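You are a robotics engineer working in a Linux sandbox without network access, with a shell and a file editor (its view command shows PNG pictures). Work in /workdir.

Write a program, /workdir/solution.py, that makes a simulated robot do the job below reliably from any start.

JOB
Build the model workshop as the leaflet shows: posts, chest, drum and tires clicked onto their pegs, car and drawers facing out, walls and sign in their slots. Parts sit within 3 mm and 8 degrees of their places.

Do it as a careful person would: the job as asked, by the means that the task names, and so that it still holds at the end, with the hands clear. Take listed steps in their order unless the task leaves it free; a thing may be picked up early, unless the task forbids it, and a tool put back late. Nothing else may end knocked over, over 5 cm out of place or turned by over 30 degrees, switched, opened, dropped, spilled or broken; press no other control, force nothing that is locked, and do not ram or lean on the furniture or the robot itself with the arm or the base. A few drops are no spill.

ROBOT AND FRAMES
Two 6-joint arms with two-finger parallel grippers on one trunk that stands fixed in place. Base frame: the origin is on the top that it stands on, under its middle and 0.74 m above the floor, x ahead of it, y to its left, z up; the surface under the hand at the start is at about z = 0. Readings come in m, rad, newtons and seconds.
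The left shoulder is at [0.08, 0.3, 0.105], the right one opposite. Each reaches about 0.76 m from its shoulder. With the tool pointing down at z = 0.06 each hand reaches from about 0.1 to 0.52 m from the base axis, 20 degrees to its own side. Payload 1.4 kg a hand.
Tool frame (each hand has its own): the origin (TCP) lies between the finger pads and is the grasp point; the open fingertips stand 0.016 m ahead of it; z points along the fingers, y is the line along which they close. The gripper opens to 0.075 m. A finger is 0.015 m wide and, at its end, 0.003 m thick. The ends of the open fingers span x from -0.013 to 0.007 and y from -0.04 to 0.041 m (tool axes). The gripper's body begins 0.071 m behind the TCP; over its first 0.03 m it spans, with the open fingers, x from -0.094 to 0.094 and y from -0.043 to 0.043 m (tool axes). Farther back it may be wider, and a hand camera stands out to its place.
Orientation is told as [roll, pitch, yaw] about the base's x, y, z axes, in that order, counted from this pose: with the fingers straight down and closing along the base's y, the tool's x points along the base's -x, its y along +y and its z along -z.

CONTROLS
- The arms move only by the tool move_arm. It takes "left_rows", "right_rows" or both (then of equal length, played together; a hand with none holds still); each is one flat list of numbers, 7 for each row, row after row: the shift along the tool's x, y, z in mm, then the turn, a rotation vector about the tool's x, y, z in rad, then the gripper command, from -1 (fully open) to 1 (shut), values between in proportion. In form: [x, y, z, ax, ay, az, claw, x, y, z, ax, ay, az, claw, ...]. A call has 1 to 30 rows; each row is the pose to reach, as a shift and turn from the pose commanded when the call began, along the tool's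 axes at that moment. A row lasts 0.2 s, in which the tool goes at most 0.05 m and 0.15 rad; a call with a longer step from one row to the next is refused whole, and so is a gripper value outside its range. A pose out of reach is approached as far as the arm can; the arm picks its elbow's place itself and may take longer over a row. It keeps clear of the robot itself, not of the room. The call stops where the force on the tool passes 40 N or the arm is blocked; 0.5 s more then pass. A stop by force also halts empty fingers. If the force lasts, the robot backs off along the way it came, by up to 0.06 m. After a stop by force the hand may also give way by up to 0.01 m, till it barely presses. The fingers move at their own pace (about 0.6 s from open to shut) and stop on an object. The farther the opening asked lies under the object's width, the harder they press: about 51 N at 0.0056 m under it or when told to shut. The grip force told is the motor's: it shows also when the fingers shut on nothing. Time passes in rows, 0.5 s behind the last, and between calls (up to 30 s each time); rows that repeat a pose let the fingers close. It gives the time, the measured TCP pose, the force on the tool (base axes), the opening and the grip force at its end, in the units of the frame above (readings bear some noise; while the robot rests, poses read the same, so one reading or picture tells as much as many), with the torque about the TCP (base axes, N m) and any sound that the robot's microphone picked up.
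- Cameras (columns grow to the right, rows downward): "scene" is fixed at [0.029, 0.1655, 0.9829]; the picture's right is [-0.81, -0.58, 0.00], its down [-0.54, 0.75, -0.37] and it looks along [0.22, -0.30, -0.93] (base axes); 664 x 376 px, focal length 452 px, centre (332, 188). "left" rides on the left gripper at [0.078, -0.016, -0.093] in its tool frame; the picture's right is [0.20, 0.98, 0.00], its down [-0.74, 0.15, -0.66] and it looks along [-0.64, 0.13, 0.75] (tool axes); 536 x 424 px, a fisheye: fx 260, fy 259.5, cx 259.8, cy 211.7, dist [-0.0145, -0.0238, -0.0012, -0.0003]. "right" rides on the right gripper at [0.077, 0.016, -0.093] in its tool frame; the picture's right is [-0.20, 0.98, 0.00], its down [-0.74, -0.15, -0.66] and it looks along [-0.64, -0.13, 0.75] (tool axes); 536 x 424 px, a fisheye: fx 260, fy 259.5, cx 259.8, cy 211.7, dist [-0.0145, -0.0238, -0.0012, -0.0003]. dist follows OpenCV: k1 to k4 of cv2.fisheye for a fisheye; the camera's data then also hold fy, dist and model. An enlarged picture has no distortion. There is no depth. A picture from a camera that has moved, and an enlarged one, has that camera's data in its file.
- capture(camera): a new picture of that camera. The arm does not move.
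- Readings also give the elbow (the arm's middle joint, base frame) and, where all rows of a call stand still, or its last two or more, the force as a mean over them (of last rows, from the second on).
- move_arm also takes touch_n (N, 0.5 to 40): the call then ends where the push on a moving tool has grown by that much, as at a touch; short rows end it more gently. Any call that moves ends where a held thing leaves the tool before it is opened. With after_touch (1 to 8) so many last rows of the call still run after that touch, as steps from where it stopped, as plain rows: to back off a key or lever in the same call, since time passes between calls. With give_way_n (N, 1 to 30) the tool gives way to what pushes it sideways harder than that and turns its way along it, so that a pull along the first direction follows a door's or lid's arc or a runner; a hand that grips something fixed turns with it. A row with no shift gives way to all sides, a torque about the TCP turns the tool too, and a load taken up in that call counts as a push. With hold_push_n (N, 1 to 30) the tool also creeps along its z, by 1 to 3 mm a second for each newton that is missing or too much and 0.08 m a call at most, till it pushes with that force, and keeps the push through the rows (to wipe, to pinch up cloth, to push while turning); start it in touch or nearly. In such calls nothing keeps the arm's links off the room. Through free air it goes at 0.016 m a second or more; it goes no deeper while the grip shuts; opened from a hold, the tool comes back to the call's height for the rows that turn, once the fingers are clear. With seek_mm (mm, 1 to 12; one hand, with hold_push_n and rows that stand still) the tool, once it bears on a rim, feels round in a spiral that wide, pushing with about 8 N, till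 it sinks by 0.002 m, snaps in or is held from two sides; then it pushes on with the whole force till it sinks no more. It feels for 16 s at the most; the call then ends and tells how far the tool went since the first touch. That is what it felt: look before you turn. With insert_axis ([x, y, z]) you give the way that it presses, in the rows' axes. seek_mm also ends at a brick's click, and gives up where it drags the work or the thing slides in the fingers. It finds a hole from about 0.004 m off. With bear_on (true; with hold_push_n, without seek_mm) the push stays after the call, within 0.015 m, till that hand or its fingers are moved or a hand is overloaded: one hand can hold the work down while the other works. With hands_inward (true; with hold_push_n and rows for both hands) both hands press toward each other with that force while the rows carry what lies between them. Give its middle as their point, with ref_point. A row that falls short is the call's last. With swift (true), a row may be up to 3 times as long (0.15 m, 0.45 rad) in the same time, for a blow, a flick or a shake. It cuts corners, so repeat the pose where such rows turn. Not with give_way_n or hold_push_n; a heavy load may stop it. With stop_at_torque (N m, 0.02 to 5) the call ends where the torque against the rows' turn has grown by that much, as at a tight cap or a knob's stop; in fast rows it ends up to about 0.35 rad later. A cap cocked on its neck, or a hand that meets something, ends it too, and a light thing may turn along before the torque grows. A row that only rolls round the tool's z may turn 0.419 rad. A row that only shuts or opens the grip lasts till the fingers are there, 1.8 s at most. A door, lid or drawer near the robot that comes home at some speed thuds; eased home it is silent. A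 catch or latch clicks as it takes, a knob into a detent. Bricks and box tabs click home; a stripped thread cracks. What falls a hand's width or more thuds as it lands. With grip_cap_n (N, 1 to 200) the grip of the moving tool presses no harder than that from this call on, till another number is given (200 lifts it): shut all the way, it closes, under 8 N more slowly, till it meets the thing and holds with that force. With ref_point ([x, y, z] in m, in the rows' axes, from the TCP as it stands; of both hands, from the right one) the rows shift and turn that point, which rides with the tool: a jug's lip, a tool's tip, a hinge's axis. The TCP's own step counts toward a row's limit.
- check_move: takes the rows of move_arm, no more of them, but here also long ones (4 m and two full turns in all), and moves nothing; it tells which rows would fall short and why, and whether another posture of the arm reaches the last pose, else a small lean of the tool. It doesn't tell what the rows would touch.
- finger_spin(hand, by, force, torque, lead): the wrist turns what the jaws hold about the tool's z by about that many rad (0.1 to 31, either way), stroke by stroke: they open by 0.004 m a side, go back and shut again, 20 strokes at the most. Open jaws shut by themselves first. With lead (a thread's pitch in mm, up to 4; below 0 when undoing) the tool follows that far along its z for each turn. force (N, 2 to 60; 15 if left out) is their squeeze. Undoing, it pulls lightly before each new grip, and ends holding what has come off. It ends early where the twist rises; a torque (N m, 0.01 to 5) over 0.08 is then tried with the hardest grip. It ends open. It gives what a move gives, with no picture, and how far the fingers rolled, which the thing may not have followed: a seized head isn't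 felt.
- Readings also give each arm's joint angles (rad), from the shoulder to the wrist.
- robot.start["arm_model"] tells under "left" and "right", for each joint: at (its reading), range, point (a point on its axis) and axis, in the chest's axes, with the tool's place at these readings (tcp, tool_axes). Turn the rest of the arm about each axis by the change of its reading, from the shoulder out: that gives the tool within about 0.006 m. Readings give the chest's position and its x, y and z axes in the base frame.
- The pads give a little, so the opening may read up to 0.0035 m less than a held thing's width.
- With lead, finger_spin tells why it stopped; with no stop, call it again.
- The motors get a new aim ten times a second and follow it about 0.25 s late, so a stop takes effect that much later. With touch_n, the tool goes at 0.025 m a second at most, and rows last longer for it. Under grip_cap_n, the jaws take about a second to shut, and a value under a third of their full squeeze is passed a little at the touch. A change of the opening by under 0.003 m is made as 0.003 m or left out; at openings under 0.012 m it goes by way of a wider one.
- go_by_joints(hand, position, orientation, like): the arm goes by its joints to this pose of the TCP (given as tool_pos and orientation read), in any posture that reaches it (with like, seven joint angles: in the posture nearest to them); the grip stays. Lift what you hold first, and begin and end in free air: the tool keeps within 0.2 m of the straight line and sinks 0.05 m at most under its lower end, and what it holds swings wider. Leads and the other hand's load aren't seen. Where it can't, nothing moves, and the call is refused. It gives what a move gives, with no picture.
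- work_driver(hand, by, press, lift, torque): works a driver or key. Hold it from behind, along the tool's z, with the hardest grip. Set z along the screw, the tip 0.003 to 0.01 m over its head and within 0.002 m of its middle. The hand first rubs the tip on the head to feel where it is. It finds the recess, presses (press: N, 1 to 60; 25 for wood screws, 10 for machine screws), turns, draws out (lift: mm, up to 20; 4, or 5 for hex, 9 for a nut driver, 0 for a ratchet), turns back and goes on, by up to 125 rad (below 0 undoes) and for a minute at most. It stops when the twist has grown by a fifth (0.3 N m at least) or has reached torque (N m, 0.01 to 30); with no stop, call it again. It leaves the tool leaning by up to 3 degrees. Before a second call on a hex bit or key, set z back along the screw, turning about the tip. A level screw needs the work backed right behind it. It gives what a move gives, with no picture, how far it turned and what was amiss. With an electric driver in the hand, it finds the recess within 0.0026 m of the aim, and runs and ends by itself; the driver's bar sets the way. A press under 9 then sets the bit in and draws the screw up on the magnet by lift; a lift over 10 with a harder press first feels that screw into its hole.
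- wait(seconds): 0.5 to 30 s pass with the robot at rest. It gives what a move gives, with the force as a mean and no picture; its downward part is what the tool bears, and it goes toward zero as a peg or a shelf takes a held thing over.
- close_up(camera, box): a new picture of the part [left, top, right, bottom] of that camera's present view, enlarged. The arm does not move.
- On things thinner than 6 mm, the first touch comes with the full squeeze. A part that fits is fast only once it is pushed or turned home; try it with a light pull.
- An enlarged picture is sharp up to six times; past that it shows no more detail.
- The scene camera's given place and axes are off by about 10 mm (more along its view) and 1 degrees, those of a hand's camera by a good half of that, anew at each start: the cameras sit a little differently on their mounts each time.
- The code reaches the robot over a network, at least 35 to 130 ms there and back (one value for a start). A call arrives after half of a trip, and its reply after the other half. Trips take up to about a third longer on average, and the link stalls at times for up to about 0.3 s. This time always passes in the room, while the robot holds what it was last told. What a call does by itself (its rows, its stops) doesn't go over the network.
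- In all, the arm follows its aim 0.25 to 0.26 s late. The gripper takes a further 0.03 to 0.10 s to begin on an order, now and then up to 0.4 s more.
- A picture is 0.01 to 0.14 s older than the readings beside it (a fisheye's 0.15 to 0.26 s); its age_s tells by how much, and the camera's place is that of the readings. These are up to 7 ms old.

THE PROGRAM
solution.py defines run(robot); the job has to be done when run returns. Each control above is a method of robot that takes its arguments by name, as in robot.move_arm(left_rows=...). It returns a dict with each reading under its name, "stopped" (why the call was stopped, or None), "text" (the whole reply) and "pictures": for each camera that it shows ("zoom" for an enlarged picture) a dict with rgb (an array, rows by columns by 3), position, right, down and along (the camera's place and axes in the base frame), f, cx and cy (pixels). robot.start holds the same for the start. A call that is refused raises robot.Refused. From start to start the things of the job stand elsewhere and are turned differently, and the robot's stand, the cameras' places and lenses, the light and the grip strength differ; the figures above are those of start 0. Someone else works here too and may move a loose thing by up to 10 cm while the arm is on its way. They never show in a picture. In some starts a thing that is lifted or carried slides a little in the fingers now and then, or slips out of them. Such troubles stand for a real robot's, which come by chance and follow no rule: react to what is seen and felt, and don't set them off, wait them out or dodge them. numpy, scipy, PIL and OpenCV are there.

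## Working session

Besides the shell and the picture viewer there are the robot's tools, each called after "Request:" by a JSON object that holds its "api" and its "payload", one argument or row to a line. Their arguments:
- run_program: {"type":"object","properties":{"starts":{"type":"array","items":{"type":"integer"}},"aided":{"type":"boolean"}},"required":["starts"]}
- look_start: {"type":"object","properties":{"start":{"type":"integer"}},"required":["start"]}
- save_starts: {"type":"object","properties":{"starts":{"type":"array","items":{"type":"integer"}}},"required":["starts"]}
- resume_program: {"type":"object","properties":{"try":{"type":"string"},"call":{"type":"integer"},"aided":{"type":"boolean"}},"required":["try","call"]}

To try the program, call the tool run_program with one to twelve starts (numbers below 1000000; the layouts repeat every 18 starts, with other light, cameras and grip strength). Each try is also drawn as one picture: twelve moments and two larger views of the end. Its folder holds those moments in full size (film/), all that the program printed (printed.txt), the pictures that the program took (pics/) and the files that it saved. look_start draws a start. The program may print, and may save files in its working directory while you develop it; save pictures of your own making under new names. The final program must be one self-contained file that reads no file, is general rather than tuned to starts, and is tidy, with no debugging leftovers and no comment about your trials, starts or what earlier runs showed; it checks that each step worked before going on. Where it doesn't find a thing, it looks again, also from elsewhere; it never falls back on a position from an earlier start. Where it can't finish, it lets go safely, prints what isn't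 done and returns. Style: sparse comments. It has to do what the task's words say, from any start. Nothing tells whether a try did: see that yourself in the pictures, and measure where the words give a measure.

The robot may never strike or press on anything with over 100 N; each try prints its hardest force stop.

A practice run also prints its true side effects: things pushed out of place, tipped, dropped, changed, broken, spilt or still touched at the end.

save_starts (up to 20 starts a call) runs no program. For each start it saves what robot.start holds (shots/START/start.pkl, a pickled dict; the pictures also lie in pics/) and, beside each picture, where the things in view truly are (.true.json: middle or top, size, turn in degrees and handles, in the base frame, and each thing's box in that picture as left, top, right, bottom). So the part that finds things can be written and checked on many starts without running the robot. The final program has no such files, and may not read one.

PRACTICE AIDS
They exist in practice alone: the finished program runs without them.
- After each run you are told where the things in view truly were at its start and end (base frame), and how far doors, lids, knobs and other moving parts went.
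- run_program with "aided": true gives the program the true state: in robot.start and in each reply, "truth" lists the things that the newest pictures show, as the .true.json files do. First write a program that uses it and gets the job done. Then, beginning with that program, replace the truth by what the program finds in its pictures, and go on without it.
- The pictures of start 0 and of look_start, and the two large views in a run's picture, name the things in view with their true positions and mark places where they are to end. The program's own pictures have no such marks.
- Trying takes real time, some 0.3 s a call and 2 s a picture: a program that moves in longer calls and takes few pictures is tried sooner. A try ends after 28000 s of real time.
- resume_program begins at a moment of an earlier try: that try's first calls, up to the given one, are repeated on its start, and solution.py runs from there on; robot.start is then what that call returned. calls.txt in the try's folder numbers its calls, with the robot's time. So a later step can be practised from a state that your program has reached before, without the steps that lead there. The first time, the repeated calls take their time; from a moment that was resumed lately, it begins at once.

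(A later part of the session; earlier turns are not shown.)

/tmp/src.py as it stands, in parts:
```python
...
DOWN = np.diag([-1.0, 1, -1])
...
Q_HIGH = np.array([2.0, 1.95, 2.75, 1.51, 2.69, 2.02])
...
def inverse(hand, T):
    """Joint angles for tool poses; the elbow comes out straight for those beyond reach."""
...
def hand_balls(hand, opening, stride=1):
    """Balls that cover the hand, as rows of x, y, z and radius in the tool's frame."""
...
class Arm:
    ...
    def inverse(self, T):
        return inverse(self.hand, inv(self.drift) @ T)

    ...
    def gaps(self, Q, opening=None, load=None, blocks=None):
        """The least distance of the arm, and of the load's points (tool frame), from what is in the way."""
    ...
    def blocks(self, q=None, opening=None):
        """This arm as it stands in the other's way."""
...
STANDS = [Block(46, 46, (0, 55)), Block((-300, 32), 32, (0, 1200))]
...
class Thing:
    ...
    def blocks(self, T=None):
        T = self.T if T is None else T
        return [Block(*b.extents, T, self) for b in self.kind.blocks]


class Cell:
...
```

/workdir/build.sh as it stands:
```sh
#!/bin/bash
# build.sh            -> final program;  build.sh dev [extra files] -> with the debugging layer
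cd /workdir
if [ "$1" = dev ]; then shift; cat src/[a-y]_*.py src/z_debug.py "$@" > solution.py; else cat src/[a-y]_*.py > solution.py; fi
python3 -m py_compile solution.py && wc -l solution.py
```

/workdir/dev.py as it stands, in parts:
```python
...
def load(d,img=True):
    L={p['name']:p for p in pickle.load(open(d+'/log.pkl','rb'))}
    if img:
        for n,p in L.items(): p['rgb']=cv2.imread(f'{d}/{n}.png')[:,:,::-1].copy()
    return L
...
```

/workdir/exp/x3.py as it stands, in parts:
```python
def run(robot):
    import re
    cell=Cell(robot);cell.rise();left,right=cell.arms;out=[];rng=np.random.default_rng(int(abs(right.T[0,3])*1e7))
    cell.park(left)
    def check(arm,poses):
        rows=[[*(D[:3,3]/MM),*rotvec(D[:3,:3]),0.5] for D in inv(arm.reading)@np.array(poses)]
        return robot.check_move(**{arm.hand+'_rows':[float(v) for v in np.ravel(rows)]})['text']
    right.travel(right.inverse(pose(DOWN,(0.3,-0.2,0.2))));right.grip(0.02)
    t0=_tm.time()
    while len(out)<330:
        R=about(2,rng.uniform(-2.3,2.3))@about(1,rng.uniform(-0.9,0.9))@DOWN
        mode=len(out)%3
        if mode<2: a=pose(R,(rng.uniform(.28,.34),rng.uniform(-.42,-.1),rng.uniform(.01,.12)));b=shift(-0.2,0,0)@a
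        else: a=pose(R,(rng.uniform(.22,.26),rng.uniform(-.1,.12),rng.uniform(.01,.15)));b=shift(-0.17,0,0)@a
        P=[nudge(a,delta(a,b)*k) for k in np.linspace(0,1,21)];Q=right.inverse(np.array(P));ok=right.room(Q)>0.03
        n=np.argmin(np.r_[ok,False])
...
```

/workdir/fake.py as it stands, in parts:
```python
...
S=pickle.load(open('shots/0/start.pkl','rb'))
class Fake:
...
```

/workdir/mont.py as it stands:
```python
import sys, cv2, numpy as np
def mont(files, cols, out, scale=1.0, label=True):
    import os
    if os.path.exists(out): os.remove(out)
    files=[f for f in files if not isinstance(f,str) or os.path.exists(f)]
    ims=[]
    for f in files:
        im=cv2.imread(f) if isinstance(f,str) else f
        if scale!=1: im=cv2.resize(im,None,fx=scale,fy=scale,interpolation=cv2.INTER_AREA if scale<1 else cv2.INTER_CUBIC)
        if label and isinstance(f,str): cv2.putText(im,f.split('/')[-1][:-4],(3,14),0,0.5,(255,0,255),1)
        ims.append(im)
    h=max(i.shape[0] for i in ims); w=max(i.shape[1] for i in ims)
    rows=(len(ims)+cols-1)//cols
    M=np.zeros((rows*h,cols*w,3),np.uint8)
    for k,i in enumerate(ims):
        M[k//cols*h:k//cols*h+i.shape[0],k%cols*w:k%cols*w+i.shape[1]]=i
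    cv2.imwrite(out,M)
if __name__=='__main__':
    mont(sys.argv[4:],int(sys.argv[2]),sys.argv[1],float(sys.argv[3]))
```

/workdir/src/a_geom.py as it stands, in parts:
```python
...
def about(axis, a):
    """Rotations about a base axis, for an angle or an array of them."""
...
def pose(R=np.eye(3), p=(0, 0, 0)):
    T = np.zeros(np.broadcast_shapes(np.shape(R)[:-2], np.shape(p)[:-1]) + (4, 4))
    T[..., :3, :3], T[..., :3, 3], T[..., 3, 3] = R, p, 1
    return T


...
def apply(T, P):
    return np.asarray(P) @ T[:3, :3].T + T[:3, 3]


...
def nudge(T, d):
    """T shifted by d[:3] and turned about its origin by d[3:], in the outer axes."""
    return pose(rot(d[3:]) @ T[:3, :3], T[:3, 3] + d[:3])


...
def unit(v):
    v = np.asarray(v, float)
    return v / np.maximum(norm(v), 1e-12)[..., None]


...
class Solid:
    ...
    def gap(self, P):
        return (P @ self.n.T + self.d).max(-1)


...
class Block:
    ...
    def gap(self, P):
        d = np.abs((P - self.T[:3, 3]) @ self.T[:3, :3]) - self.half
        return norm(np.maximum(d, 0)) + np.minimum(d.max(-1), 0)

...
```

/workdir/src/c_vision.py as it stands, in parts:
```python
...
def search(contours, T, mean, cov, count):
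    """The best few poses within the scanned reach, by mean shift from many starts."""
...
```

```bash
cd /workdir && sed -i 's/pose(DOWN,(0.3,-0.2,0.2))/pose(DOWN,(0.33,-0.22,0.125))/; s/right.travel(right.inverse(pose(DOWN,(0.33,-0.22,0.125))))/right.travel(right.inverse(pose(about(1,-0.2)@DOWN,(0.33,-0.22,0.14))))/' exp/x3.py && ./build.sh dev exp/x3.py && python3 -c "
from dev import *
q=inverse('right',pose(about(1,-0.2)@DOWN,(0.33,-0.22,0.14)));print(q,Q_HIGH)"
```

```text
1768 solution.py
[0.278 0.02  1.729 1.199 1.625 0.273] [2.   1.95 2.75 1.51 2.69 2.02]
```

Request:
{"api": "run_program", "payload": {
  "starts": [3],
  "aided": true
}}

```text
start 3: the program ran to its end; ended at 126 s after 535 calls; force stops 0; side effects: none; picture: runs/013_start3/film.png
truly, at the start (base frame, m): workshop floor slab middle [0.383, -0.009, 0.013], turned -94.0 degrees; long brick wall middle [0.376, 0.311, 0.051], turned -5.0 degrees; notched brick wall middle [0.372, 0.266, 0.051], turned -5.0 degrees; notched brick wall middle [0.367, 0.221, 0.051], turned -5.0 degrees; workshop sign middle [0.363, 0.176, 0.021], turned -5.0 degrees; lift deck middle [0.324, -0.203, 0.009], turned -100.0 degrees; show coupe middle [0.277, -0.325, 0.015], turned 76.0 degrees; lift post middle [0.188, -0.279, 0.009], turned 24.0 degrees; lift post middle [0.403, -0.294, 0.009], turned -6.0 degrees; tool chest middle [0.225, 0.061, 0.01], turned 156.0 degrees; oil drum middle [0.435, -0.181, 0.01], turned -60.0 degrees; tire stack middle [0.185, -0.101, 0.012], turned -15.0 degrees; dashboard middle [0.395, 0.417, 0.017], turned -95.0 degrees; push bar middle [0.481, 0.424, 0.01], turned -95.0 degrees; windshield middle [0.3, 0.421, 0.015], turned -95.0 degrees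; pickup bed middle [0.403, 0.502, 0.014], turned -95.0 degrees
truly, at the end (base frame, m): workshop floor slab middle [0.383, -0.009, 0.013], turned -94.0 degrees; long brick wall middle [0.376, 0.311, 0.051], turned -5.0 degrees; notched brick wall middle [0.372, 0.266, 0.051], turned -5.0 degrees; notched brick wall middle [0.367, 0.221, 0.051], turned -5.0 degrees; workshop sign middle [0.363, 0.176, 0.021], turned -5.0 degrees; lift deck middle [0.324, -0.203, 0.009], turned -100.0 degrees; show coupe middle [0.277, -0.325, 0.015], turned 76.0 degrees; lift post middle [0.188, -0.279, 0.009], turned 24.0 degrees; lift post middle [0.403, -0.294, 0.009], turned -6.0 degrees; tool chest middle [0.225, 0.061, 0.01], turned 156.0 degrees; oil drum middle [0.435, -0.181, 0.01], turned -60.0 degrees; model workshop leaflet middle [0.581, -0.112, 0.133], turned -95.0 degrees; dashboard middle [0.395, 0.417, 0.017], turned -95.0 degrees; windshield middle [0.3, 0.421, 0.015], turned -95.0 degrees; flat box leaflet middle [0.62, 0.331, 0.133], turned 85.0 degrees; push bar middle [0.481, 0.424, 0.01], turned -95.0 degrees
57.75628471374512 right hand would fall short: row 12, 13, 14, 15, 16, 17, 18 (row 12: the arm would meet the robot's body; short by 0.01 m and 0.0 rad; no clear posture reaches the last pose from here) right hand would fall short: row 16 (row 16: the arm would meet the robot's body; short by 0.004 m and 0.0 rad; no clear posture reaches the last pose from here; it does with the tool turned by [-0.227, 0.122, -0.07] rad about the base axes)
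120.32477402687073 every row is in reach right hand would fall short: row 25, 26 (row 25: the arm would meet the other arm; short by 0.008 m and 0.0 rad; no clear posture reaches the last pose from here; it does with the tool turned by [0.07, 0.157, 0.209] rad about the base axes)
```

```bash
cd /workdir && cat > t25.py <<'E'
from dev import *
import re
O=pickle.load(open('runs/013_start3/probe.pkl','rb'))
from fake import Fake
c=Cell(Fake());left,right=c.arms
res={'base':[],'mast':[],'hand':[]};S=[]
for mode,P,t,lq in O:
    m=re.search(r'\(row (\d+): ([^;]*); short by ([\d.]+)',t)
    B=STANDS if mode=='stand' else left.blocks(lq,0.01)
    key='hand' if mode=='hand' else 'mast' if P[0][0,3]<0.27 else 'base'
    if not m:
        g=right.gaps(right.inverse(P),0.02,blocks=B);res[key].append((0,g.min()));S.append((key,0,P[g.argmin()],lq));continue
    k=int(m[1])-1
    if k==0 or 'meet' not in m[2]: print(key,m[0]);continue
    T=nudge(P[k],np.r_[unit(P[k-1][:3,3]-P[k][:3,3])*float(m[3]),0,0,0]);S.append((key,1,T,lq))
    res[key].append((1,right.gaps(right.inverse(T[None]),0.02,blocks=B)[0]))
for k,r in res.items():
    r=np.array(r);print(k,'stopped',(r[:,0]==1).sum(),np.percentile(r[r[:,0]==1,1],[0,10,25,50,75,90,97,100])*1000 if (r[:,0]==1).any() else '','free',(r[:,0]==0).sum(),np.percentile(r[r[:,0]==0,1],[0,10,25,50,75,100])*1000)
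pickle.dump(S,open('/tmp/S.pkl','wb'))
B=hand_balls('right',0.02)
for key,hit,T,lq in S:
    if key=='base' and hit:
        P=apply(T,B[:,:3]);g=STANDS[2].gap(P)-B[:,3];i=g.argmin()
        if g[i]>0.012: print(T[:3,3],(B[i]*1000).round(),P[i],round(g[i]*1000),right.inverse(T))
E
python3 t25.py | cut -c1-170 | head -70
```

```text
hand (row 1: joint 4 at its end (1 is at the shoulder); short by 0.138
hand (row 1: joint 4 at its end (1 is at the shoulder); short by 0.223
hand (row 1: joint 4 at its end (1 is at the shoulder); short by 0.172
base stopped 129 [-54.222  -3.815   0.081   5.878  11.854  23.577  38.067  40.   ] free 91 [-36.007  -1.957   2.11   12.01   20.519  29.951]
mast stopped 25 [-48.46  -40.262 -32.203 -25.477 -19.175 -12.873   0.261   0.513] free 85 [-82.609 -32.099 -21.887  -9.624   9.971  29.385]
hand stopped 96 [-47.013 -32.777 -27.36  -19.661 -12.37   -2.547   6.881  12.75 ] free 81 [-60.737 -35.834 -28.414 -19.861 -12.939   8.612]
[ 0.113 -0.151  0.074] [ 7. 13. 16.  0.] [ 0.112 -0.17   0.064] 82 [ 1.682  0.089  2.149  1.345  1.861 -0.544]
[ 0.155 -0.178  0.107] [  88.   18. -107.   17.] [ 0.113 -0.299  0.162] 15 [ 0.775 -0.722  2.374  1.092  1.313 -0.546]
[ 0.123 -0.217  0.067] [  7. -27. -33.   0.] [ 0.121 -0.247  0.098] 12 [ 0.1   -0.103  2.426  1.328  1.234  0.534]
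[ 0.155 -0.281  0.08 ] [ 7. 13. 16.  0.] [ 0.138 -0.276  0.068] 28 [ 0.382 -0.143  2.269  1.383  1.633 -0.161]
[ 0.146 -0.308  0.112] [  7. -24. -26.   0.] [ 0.121 -0.315  0.137] 13 [-0.228 -0.72   2.319  1.427  1.657  0.64 ]
[ 0.17  -0.27   0.072] [  88.   18. -107.   17.] [ 0.096 -0.346  0.163] 16 [ 0.345 -0.63   2.448  1.19   1.475 -0.617]
[ 0.12  -0.373  0.061] [  7. -10.  16.   0.] [ 0.11  -0.367  0.046] 19 [-1.073 -0.517  2.463  1.22   1.561  0.388]
[ 0.162 -0.367  0.066] [  88.   18. -107.   17.] [ 0.111 -0.305  0.18 ] 33 [-0.601 -0.306  2.338  1.195  1.566  0.051]
[ 0.168 -0.311  0.108] [  7.  29. -40.   0.] [ 0.145 -0.287  0.146] 38 [-0.089 -0.707  2.331  1.299  1.487 -0.362]
[ 0.15  -0.288  0.088] [  7. -32. -46.   0.] [ 0.123 -0.306  0.134] 13 [-0.135 -0.609  2.392  1.349  1.578  0.62 ]
[ 0.146 -0.248  0.064] [ 7. 13. 16.  0.] [ 0.129 -0.252  0.052] 19 [ 0.812 -0.108  2.314  1.311  1.667 -0.239]
[ 0.183 -0.243  0.067] [  88.   18. -107.   17.] [ 0.105 -0.272  0.179] 32 [ 0.471 -0.279  2.307  1.175  1.577 -0.096]
[ 0.17  -0.332  0.049] [-31. -32. -76.  14.] [ 0.138 -0.332  0.132] 14 [-0.128 -0.659  2.546  1.225  1.93   1.487]
[ 0.172 -0.387  0.065] [  88.   18. -107.   17.] [ 0.073 -0.36   0.16 ] 15 [-0.584 -0.464  2.402  1.088  1.509 -0.496]
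[ 0.188 -0.237  0.095] [  88.   18. -107.   17.] [ 0.105 -0.323  0.167] 20 [ 0.409 -0.654  2.374  1.134  1.4   -0.523]
[ 0.22  -0.353  0.074] [  88.   18. -107.   17.] [ 0.115 -0.32   0.16 ] 14 [-0.314 -0.426  2.346  1.015  1.536 -0.163]
[ 0.114 -0.201  0.057] [ 7. 13. 16.  0.] [ 0.111 -0.22   0.048] 32 [ 1.64   0.052  2.32   1.305  1.837 -0.418]
[ 0.118 -0.218  0.077] [  7. -10.  16.   0.] [ 0.124 -0.232  0.064] 25 [ 1.11  -0.161  2.276  1.357  1.624 -0.153]
[ 0.187 -0.321  0.101] [  88.   18. -107.   17.] [ 0.083 -0.303  0.192] 45 [-0.15  -0.555  2.303  1.228  1.547 -0.141]
[ 0.198 -0.3    0.072] [  88.   18. -107.   17.] [ 0.109 -0.305  0.18 ] 33 [ 0.064 -0.332  2.313  1.168  1.572 -0.199]
[ 0.253 -0.362  0.062] [  88.   18. -107.   17.] [ 0.142 -0.288  0.103] 15 [-0.256 -0.66   2.574  0.655  1.677  0.162]
[ 0.176 -0.331  0.068] [  88.   18. -107.   17.] [ 0.107 -0.313  0.188] 41 [-0.167 -0.234  2.305  1.238  1.599 -0.163]
[ 0.145 -0.233  0.056] [  7.  24. -26.   0.] [ 0.12  -0.236  0.08 ] 19 [ 1.49  -0.015  2.437  1.272  1.934 -0.523]
[ 0.154 -0.336  0.098] [  7. -29. -40.   0.] [ 0.126 -0.353  0.135] 17 [-0.374 -0.75   2.387  1.274  1.609  0.162]
[ 0.181 -0.323  0.073] [  88.   18. -107.   17.] [ 0.085 -0.351  0.17 ] 24 [-0.072 -0.527  2.403  1.177  1.518 -0.538]
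[ 0.125 -0.206  0.101] [  7.  10. -33.   0.] [ 0.112 -0.214  0.133] 38 [ 1.013 -0.596  2.319  1.28   1.532 -0.269]
[ 0.24  -0.21   0.118] [  88.   18. -107.   17.] [ 0.143 -0.31   0.118] 16 [ 0.078 -0.836  2.513  0.789  0.952 -0.626]
[ 0.147 -0.277  0.082] [ 7. 13. 16.  0.] [ 0.135 -0.265  0.068] 25 [ 0.211 -0.3    2.316  1.361  1.558  0.055]
[ 0.154 -0.275  0.046] [ 7. 13. 16.  0.] [ 0.136 -0.281  0.036] 26 [ 0.728  0.063  2.351  1.272  1.759 -0.299]
[ 0.154 -0.304  0.077] [  7.  33. -54.   0.] [ 0.124 -0.29   0.131] 14 [ 0.331 -0.564  2.429  1.318  1.605 -0.701]
[ 0.185 -0.22   0.065] [  88.   18. -107.   17.] [ 0.112 -0.275  0.171] 24 [ 0.628 -0.308  2.32   1.113  1.567 -0.214]
[ 0.145 -0.355  0.054] [ 7. 13. 16.  0.] [ 0.13  -0.345  0.042] 20 [-0.156 -0.147  2.382  1.255  1.719 -0.386]
[ 0.172 -0.288  0.086] [  7.  32. -46.   0.] [ 0.153 -0.262  0.132] 43 [ 0.214 -0.434  2.323  1.277  1.577 -0.253]
[ 0.162 -0.32   0.07 ] [ -6.  32. -76.  14.] [ 0.132 -0.306  0.146] 13 [-0.099 -0.7    2.478  1.257  1.408 -0.988]
```

```bash
cd /workdir && ls -la && wc -l src/*.py && cat build.sh && cat src/a_geom.py src/b_arm.py
```

```text
total 588
drwxr-xr-x 10 agent agent   4096 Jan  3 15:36 .
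drwxr-xr-x 22 root  root    4096 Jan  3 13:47 ..
drwxr-xr-x  2 agent agent   4096 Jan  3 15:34 __pycache__
-rw-r--r--  1 agent agent   1759 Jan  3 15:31 bench.py
-rwxr-xr-x  1 agent agent    302 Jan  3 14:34 build.sh
-rw-r--r--  1 agent agent 180272 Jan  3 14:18 cal1.pkl
-rw-r--r--  1 agent agent  38169 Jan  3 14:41 cal2.pkl
-rw-r--r--  1 agent agent  86435 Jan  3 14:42 cal3.pkl
-rw-r--r--  1 agent agent   3049 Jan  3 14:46 cal4.pkl
-rw-r--r--  1 agent agent   1502 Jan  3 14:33 dev.py
-rw-r--r--  1 agent agent    224 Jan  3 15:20 ed.py
drwxr-xr-x  2 agent agent   4096 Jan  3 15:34 exp
-rw-r--r--  1 agent agent   1430 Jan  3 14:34 fake.py
-rw-r--r--  1 agent agent    634 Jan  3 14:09 lib0.py
-rw-r--r--  1 agent agent    913 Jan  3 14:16 mont.py
-rw-r--r--  1 agent agent    515 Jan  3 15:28 ov.py
drwxr-xr-x  2 agent agent   4096 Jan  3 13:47 pics
-rw-r--r--  1 agent agent    696 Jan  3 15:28 rc.py
-rw-r--r--  1 agent agent   3048 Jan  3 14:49 refine.py
-rw-r--r--  1 agent agent   2883 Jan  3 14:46 rep.py
-rw-r--r--  1 agent agent    407 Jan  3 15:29 replay.py
drwxr-xr-x 23 agent agent   4096 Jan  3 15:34 runs
drwxr-xr-x 20 agent agent   4096 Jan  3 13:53 shots
-rw-r--r--  1 agent agent  84382 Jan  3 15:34 solution.py
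drwxr-xr-x  2 agent agent   4096 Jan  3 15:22 src
drwxr-xr-x  3 agent agent   4096 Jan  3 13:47 start0
-rw-r--r--  1 agent agent   1040 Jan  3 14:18 t1.py
-rw-r--r--  1 agent agent    719 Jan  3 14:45 t10.py
-rw-r--r--  1 agent agent    715 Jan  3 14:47 t11.py
-rw-r--r--  1 agent agent    902 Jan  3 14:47 t12.py
-rw-r--r--  1 agent agent    704 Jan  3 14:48 t13.py
-rw-r--r--  1 agent agent   2242 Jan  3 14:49 t14.py
-rw-r--r--  1 agent agent   2411 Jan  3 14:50 t15.py
-rw-r--r--  1 agent agent   3315 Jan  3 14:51 t16.py
-rw-r--r--  1 agent agent   2078 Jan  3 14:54 t17.py
-rw-r--r--  1 agent agent   2324 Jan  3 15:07 t18.py
-rw-r--r--  1 agent agent   1346 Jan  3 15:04 t19.py
-rw-r--r--  1 agent agent   1927 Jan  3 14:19 t2.py
-rw-r--r--  1 agent agent    924 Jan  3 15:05 t20.py
-rw-r--r--  1 agent agent   1201 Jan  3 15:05 t21.py
-rw-r--r--  1 agent agent    590 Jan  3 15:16 t22.py
-rw-r--r--  1 agent agent   1060 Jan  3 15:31 t23.py
-rw-r--r--  1 agent agent    811 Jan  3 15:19 t24.py
-rw-r--r--  1 agent agent   1311 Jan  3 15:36 t25.py
-rw-r--r--  1 agent agent   2086 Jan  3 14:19 t3.py
-rw-r--r--  1 agent agent    886 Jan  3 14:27 t4.py
-rw-r--r--  1 agent agent    548 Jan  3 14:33 t5.py
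-rw-r--r--  1 agent agent   1056 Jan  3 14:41 t6.py
-rw-r--r--  1 agent agent   1756 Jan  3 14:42 t7.py
-rw-r--r--  1 agent agent   1349 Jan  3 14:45 t8.py
-rw-r--r--  1 agent agent   1102 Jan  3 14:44 t9.py
drwxr-xr-x  2 agent agent   4096 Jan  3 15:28 v
-rw-r--r--  1 agent agent   2174 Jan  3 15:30 views.pkl
  195 src/a_geom.py
  157 src/b_arm.py
  307 src/c_vision.py
  175 src/d_parts.py
  180 src/e_motion.py
  124 src/f_calib.py
  151 src/g_cell.py
  142 src/h_plan.py
  117 src/i_find.py
  124 src/j_hands.py
   57 src/z_debug.py
 1729 total
#!/bin/bash
# build.sh            -> final program;  build.sh dev [extra files] -> with the debugging layer
cd /workdir
if [ "$1" = dev ]; then shift; cat src/[a-y]_*.py src/z_debug.py "$@" > solution.py; else cat src/[a-y]_*.py > solution.py; fi
python3 -m py_compile solution.py && wc -l solution.py
"""Builds the model workshop with two arms, guided by the hand cameras."""
import copy
import functools
import itertools

import cv2
import numpy as np
from numpy.linalg import inv
from scipy.optimize import least_squares
from scipy.spatial import ConvexHull
from scipy.spatial.distance import cdist

MM = 0.001
DEG = np.pi / 180
EX, EY, EZ = np.eye(3)
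HANDS = ("left", "right")


class Trouble(Exception):
    """A step did not work out."""


# ---------------------------------------------------------------- geometry

def rot(v):
    return cv2.Rodrigues(np.asarray(v, float))[0]


def rotvec(R):
    w = 0.5 * np.array([R[2, 1] - R[1, 2], R[0, 2] - R[2, 0], R[1, 0] - R[0, 1]])
    s, c = np.linalg.norm(w), 0.5 * (R[0, 0] + R[1, 1] + R[2, 2] - 1)
    if s < 1e-4 and c < 0:
        return cv2.Rodrigues(np.ascontiguousarray(R[:3, :3]))[0].ravel()
    return w if s < 1e-9 else w * (np.arctan2(s, c) / s)


def about(axis, a):
    """Rotations about a base axis, for an angle or an array of them."""
    i, j = (axis + 1) % 3, (axis + 2) % 3
    R = np.zeros(np.shape(a) + (3, 3))
    R[..., axis, axis] = 1
    R[..., i, i] = R[..., j, j] = np.cos(a)
    R[..., i, j], R[..., j, i] = -np.sin(a), np.sin(a)
    return R


def pose(R=np.eye(3), p=(0, 0, 0)):
    T = np.zeros(np.broadcast_shapes(np.shape(R)[:-2], np.shape(p)[:-1]) + (4, 4))
    T[..., :3, :3], T[..., :3, 3], T[..., 3, 3] = R, p, 1
    return T


def shift(x, y, z):
    return pose(p=(x, y, z))


def turn(v):
    return pose(rot(v))


def apply(T, P):
    return np.asarray(P) @ T[:3, :3].T + T[:3, 3]


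def apply_all(T, P):
    return P @ np.swapaxes(T[..., :3, :3], -1, -2) + T[..., None, :3, 3]


def nudge(T, d):
    """T shifted by d[:3] and turned about its origin by d[3:], in the outer axes."""
    return pose(rot(d[3:]) @ T[:3, :3], T[:3, 3] + d[:3])


def delta(A, B):
    """The nudge that takes A to B."""
    return np.r_[B[:3, 3] - A[:3, 3], rotvec(B[:3, :3] @ A[:3, :3].T)]


def lifted(T, h):
    return shift(0, 0, h) @ T


def norm(v):
    return np.linalg.norm(v, axis=-1)


def unit(v):
    v = np.asarray(v, float)
    return v / np.maximum(norm(v), 1e-12)[..., None]


def swing(a, b):
    """The least rotation that takes direction a to direction b."""
    w = np.cross(unit(a), unit(b))
    return rot(unit(w) * np.arctan2(norm(w), unit(a) @ unit(b)))


def heading(v):
    return np.arctan2(v[1], v[0])


def wrap(a, period=2 * np.pi):
    return (a + period / 2) % period - period / 2


def ramp(x, lo, hi):
    return np.clip((x - lo) / (hi - lo), 0, 1)


class Solid:
    """A convex piece, given by its corners in mm."""

    def __init__(self, corners, colour=None):
        self.colour = colour
        pts = np.asarray(corners, float) * MM
        hull = ConvexHull(pts)
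        self.points = pts[hull.vertices]
        self.centre = self.points.mean(0)
        self.radius = norm(self.points - self.centre).max()
        _, first, face = np.unique(np.round(hull.equations, 5) + 0.0, axis=0, return_index=True, return_inverse=True)
        face = face.ravel()
        self.n, self.d = hull.equations[first, :3], hull.equations[first, 3]
        ends, sides = [], []
        for i, (tri, near) in enumerate(zip(hull.simplices, hull.neighbors)):
            for k, j in enumerate(near):
                if j > i and face[i] != face[j]:
                    ends.append(pts[np.delete(tri, k)])
                    sides.append((face[i], face[j]))
        self.ends, self.sides = np.array(ends), np.array(sides)
        self.sharp = (self.n[self.sides[:, 0]] * self.n[self.sides[:, 1]]).sum(1) < 0.5

    def entry(self, eye, D, grow=0.0):
        """Where the rays eye + t D go in; inf for those that miss."""
        slope = D @ self.n.T
        t = -(self.n @ eye + self.d - grow) / np.where(np.abs(slope) < 1e-12, 1e-12, slope)
        near = np.where(slope < 0, t, -np.inf).max(1)
        far = np.where(slope >= 0, t, np.inf).min(1)
        return np.where((near < far) & (far > 0), near, np.inf)

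    def gap(self, P):
        return (P @ self.n.T + self.d).max(-1)


def span(v):
    return (-v, v) if np.isscalar(v) else v


def box(x, y, z, colour=None):
    return Solid(list(itertools.product(span(x), span(y), span(z))), colour)


def ring(r, z, at=(0, 0), n=24):
    a = np.arange(n) * 2 * np.pi / n
    return np.c_[at[0] + r * np.cos(a), at[1] + r * np.sin(a), np.full(n, z)]


def lathe(profile, colour=None, at=(0, 0), n=24):
    return Solid(np.vstack([ring(r, z, at, n) for r, z in profile]), colour)


def patch(corners, facing, cue, weight=1.0):
    """The outline of a flat mark (mm) whose inside is richer in `cue`."""
    P = np.asarray(corners, float) * MM
    out = []
    for a, b in zip(P, np.roll(P, -1, 0)):
        away = unit(np.cross(b - a, facing))
        away *= np.sign(away @ (a - P.mean(0)))
        out.append((a, b, away, np.asarray(facing, float), cue, weight))
    return out


def rect(x, y, z):
    x, y = span(x), span(y)
    return np.array([(x[0], y[0], z), (x[1], y[0], z), (x[1], y[1], z), (x[0], y[1], z)], float)


class Block:
    """A box that is in the way, given by its extents (mm) in the frame T."""

    def __init__(self, x, y, z, T=np.eye(4), owner=None):
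        self.extents, self.owner = (x, y, z), owner
        ends = np.sort([span(x), span(y), span(z)]) * MM
        self.T, self.half = T @ shift(*ends.mean(1)), (ends[:, 1] - ends[:, 0]) / 2
        reach = np.abs(self.T[:3, :3]) @ self.half
        self.lo, self.hi = self.T[:3, 3] - reach, self.T[:3, 3] + reach

    def gap(self, P):
        d = np.abs((P - self.T[:3, 3]) @ self.T[:3, :3]) - self.half
        return norm(np.maximum(d, 0)) + np.minimum(d.max(-1), 0)

    def skin(self, spacing):
        """Points all over the box, in the outer frame."""
        axes = [np.linspace(-h, h, int(np.ceil(2 * h / spacing)) + 1) for h in self.half]
        P = np.array(list(itertools.product(*axes)))
        return apply(self.T, P[(np.abs(P) > self.half - 1e-9).any(1)])


# ---------------------------------------------------------------- the arms' geometry (the left mirrors the right)

DOWN = np.diag([-1.0, 1, -1])
MIRROR = np.diag([1.0, -1, 1, 1])
BASE = np.array([0.06, -0.3, 0.105])
SHOULDER, LINKS, KINK = 0.02, np.array([0.264, 0.2522, 0.074]), 0.2401
WRIST_TO_TCP = np.array([0.044, 0, 0.1663])
Q_LOW = np.array([-1.7, -1.2, 0.45, -1.45, 0.45, -2.02])
Q_HIGH = np.array([2.0, 1.95, 2.75, 1.51, 2.69, 2.02])
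OPEN = 0.075
TABLE = 0.002
FAR = 0.04
# A finger's back edge and thickness (mm) at stations along the tool's z; its front edge is straight.
FINGER_Z = (-66, -54, -52, -46, -33, -13, -8, 16)
FINGER_BACK = (-94, -94, -87, -67, -47, -27.5, -23.6, -5)
FINGER_THICK = (23, 23, 23, 22, 16.5, 8.6, 6.7, 3)
FINGER_FRONT = 6.5


def side(hand):
    return 1 if hand == "right" else -1


def chain(hand, Q):
    """The tool's pose, and the shoulder, elbow, wrist joints and wrist motor, for joint angles Q."""
    Q = np.asarray(Q, float)
    pitch = np.cumsum(Q[..., 1:4], -1) - [0, KINK, 0]
    steps = np.stack([np.sin(pitch), 0 * pitch, np.cos(pitch)], -1) * LINKS[:, None]
    steps = np.concatenate([0 * steps[..., :1, :] + [SHOULDER, 0, 0], steps], -2)
    swivel = about(2, Q[..., 0])
    joints = BASE + np.cumsum(steps, -2) @ np.swapaxes(swivel, -1, -2)
    wrist = swivel @ about(1, pitch[..., 2] - np.pi)
    R = wrist @ about(0, np.pi / 2 - Q[..., 4]) @ about(2, -Q[..., 5]) @ DOWN
    T = pose(R, joints[..., 3, :] + R @ WRIST_TO_TCP)
    joints = np.concatenate([joints, joints[..., 3:, :] + 0.045 * wrist[..., None, :, 0]], -2)
    return (T, joints) if hand == "right" else (MIRROR @ T @ MIRROR, joints * [1, -1, 1])


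def forward(hand, Q):
    return chain(hand, Q)[0]


def inverse(hand, T):
    """Joint angles for tool poses; the elbow comes out straight for those beyond reach."""
    T = T if hand == "right" else MIRROR @ T @ MIRROR
    W = T[..., :3, 3] - T[..., :3, :3] @ WRIST_TO_TCP - BASE
    q1 = np.arctan2(W[..., 1], W[..., 0])
    N = about(2, -q1) @ T[..., :3, :3] @ DOWN
    lean = np.arctan2(N[..., 0, 2], N[..., 2, 2])
    out = norm(W[..., :2]) - SHOULDER + LINKS[2] * np.sin(lean)
    up = W[..., 2] + LINKS[2] * np.cos(lean)
    a, b = LINKS[:2]
    bend = np.arccos(np.clip((out ** 2 + up ** 2 - a * a - b * b) / (2 * a * b), -1, 1))
    q2 = np.arctan2(out, up) - np.arctan2(b * np.sin(bend), a + b * np.cos(bend))
    q5 = np.arcsin(np.clip(N[..., 1, 2], -1, 1)) + np.pi / 2
    return np.stack([q1, q2, bend + KINK, lean + np.pi - q2 - bend - KINK, q5,
                     np.arctan2(-N[..., 1, 0], N[..., 1, 1])], -1)


def finger_points():
    """Points on a finger; y counts outward from its pad."""
    points = []
    for z in (16, 12.5, 9, 5, 1, -3, -8, -13, -19, -26, -33, -40, -46, -54, -66):
        back, thick = np.interp(z, FINGER_Z, FINGER_BACK), np.interp(z, FINGER_Z, FINGER_THICK)
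        n = int((FINGER_FRONT - back) / (5 if z > -10 else 11)) + 2
        points += [(x, y, z) for x in np.linspace(back, FINGER_FRONT, n) for y in (0, thick)]
    return np.array(points) * MM


FINGER = finger_points()


def hand_balls(hand, opening, stride=1):
    """Balls that cover the hand, as rows of x, y, z and radius in the tool's frame."""
    finger = np.c_[FINGER + [0, opening / 2, 0], np.full(len(FINGER), (stride - 1) * MM)][::stride]
    plate = [(x, y, -76, 14) for x in (-82, -57, -31, -6) for y in (-32, -11, 11, 32)]
    motor = [(-44, 0, z, 34) for z in (-105, -130, -155, -175)] + [(-83, y, -99, 15) for y in (-6, 6)]
    camera = [(x, side(hand) * (x + 15) * 0.17, -122 + (x + 15) * 0.12, 9) for x in range(0, 70, 12)]
    camera.append((88, side(hand) * 18, -107, 17))
    return np.vstack([finger, finger * [1, -1, 1, 1], np.array(plate + motor + camera) * MM])


def arm_balls(joints):
    """Balls that cover the links, for rows of joint places."""
    stations = [(0, 0.6, 55), (0, 0.8, 55), (1, 0, 60), (1, 0.2, 75), (1, 0.4, 70), (1, 0.6, 60), (1, 0.8, 55),
                (2, 0, 52), (2, 0.5, 48), (3, 0, 45), (3, 1, 42)]
    k, part, radius = np.array(stations).T
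    a, b = joints[..., k.astype(int), :], joints[..., k.astype(int) + 1, :]
    return a + (b - a) * part[:, None], radius * MM


def least_gap(P, radii, blocks, floor):
    """For each row of balls, its least distance from the blocks and the floor, up to FAR."""
    gaps = np.minimum((P[..., 2] - radii - floor).min(1), FAR)
    rows, r = np.repeat(np.arange(len(P)), P.shape[1]), np.tile(radii, len(P))
    P = P.reshape(-1, 3)
    lo, hi = (P - (r + FAR)[:, None]).T.copy(), (P + (r + FAR)[:, None]).T.copy()
    least, most = lo.min(1), hi.max(1)
    for b in blocks:
        if (b.hi > least).all() and (b.lo < most).all():
            near = np.flatnonzero((lo[2] < b.hi[2]) & (lo[1] < b.hi[1]) & (hi[1] > b.lo[1])
                                  & (lo[0] < b.hi[0]) & (hi[0] > b.lo[0]))
            np.minimum.at(gaps, rows[near], b.gap(P[near]) - r[near])
    return gaps


def between(a, b, step=0.025):
    return np.linspace(a, b, int(np.abs(b - a).max() / step) + 2)


def route(start, goal, gaps, margin, rng):
    """Joint waypoints that keep the margin, or less of it near the ends; None if none are found."""
    ends = np.array([start, goal])
    slack = gaps(ends) - 1.5 * MM

    def free(a, b):
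        Q = between(a, b)
        need = np.minimum(margin, (slack + 0.03 * np.maximum(norm(Q[:, None] - ends) - 0.1, 0)).min(1))
        return all((gaps(Q[k::3]) >= need[k::3]).all() for k in range(min(3, len(Q))))

    def shorten(path):
        kept = [0]
        while kept[-1] < len(path) - 1:
            i = kept[-1]
            kept.append(next(j for j in range(len(path) - 1, i, -1) if j == i + 1 or free(path[i], path[j])))
        return [path[i] for i in kept]

    if free(start, goal):
        return [start, goal]
    for back, up in ((0.1, 0), (0.2, 0), (0.15, 0.15), (0.35, 0), (0.3, 0.3), (0.55, 0.1)):
        a, b = np.clip(ends - [0, back, up, -up, 0, 0], Q_LOW, Q_HIGH - 0.05)
        if free(start, a) and free(b, goal) and free(a, b):
            return shorten([start, a, b, goal])
    trees = [([start], [0]), ([goal], [0])]
    lo, hi = np.maximum(ends.min(0) - 0.8, Q_LOW + 0.05), np.minimum(ends.max(0) + 0.8, Q_HIGH - 0.05)
    for k in range(700):
        target, tips = rng.uniform(lo, hi), []
        for nodes, parents in trees[::1 if k % 2 else -1]:
            i = norm(np.array(nodes) - target).argmin()
            if not tips:
                target = nodes[i] + unit(target - nodes[i]) * rng.uniform(0.1, 0.7)
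            if not free(nodes[i], target):
                break
            nodes.append(target)
            parents.append(i)
            tips.append(i)
        if len(tips) == 2:
            halves = []
            for nodes, parents in trees:
                line = [len(nodes) - 1]
                while line[-1]:
                    line.append(parents[line[-1]])
                halves.append([nodes[i] for i in line])
            return shorten(halves[0][::-1] + halves[1][1:])
    return None
```

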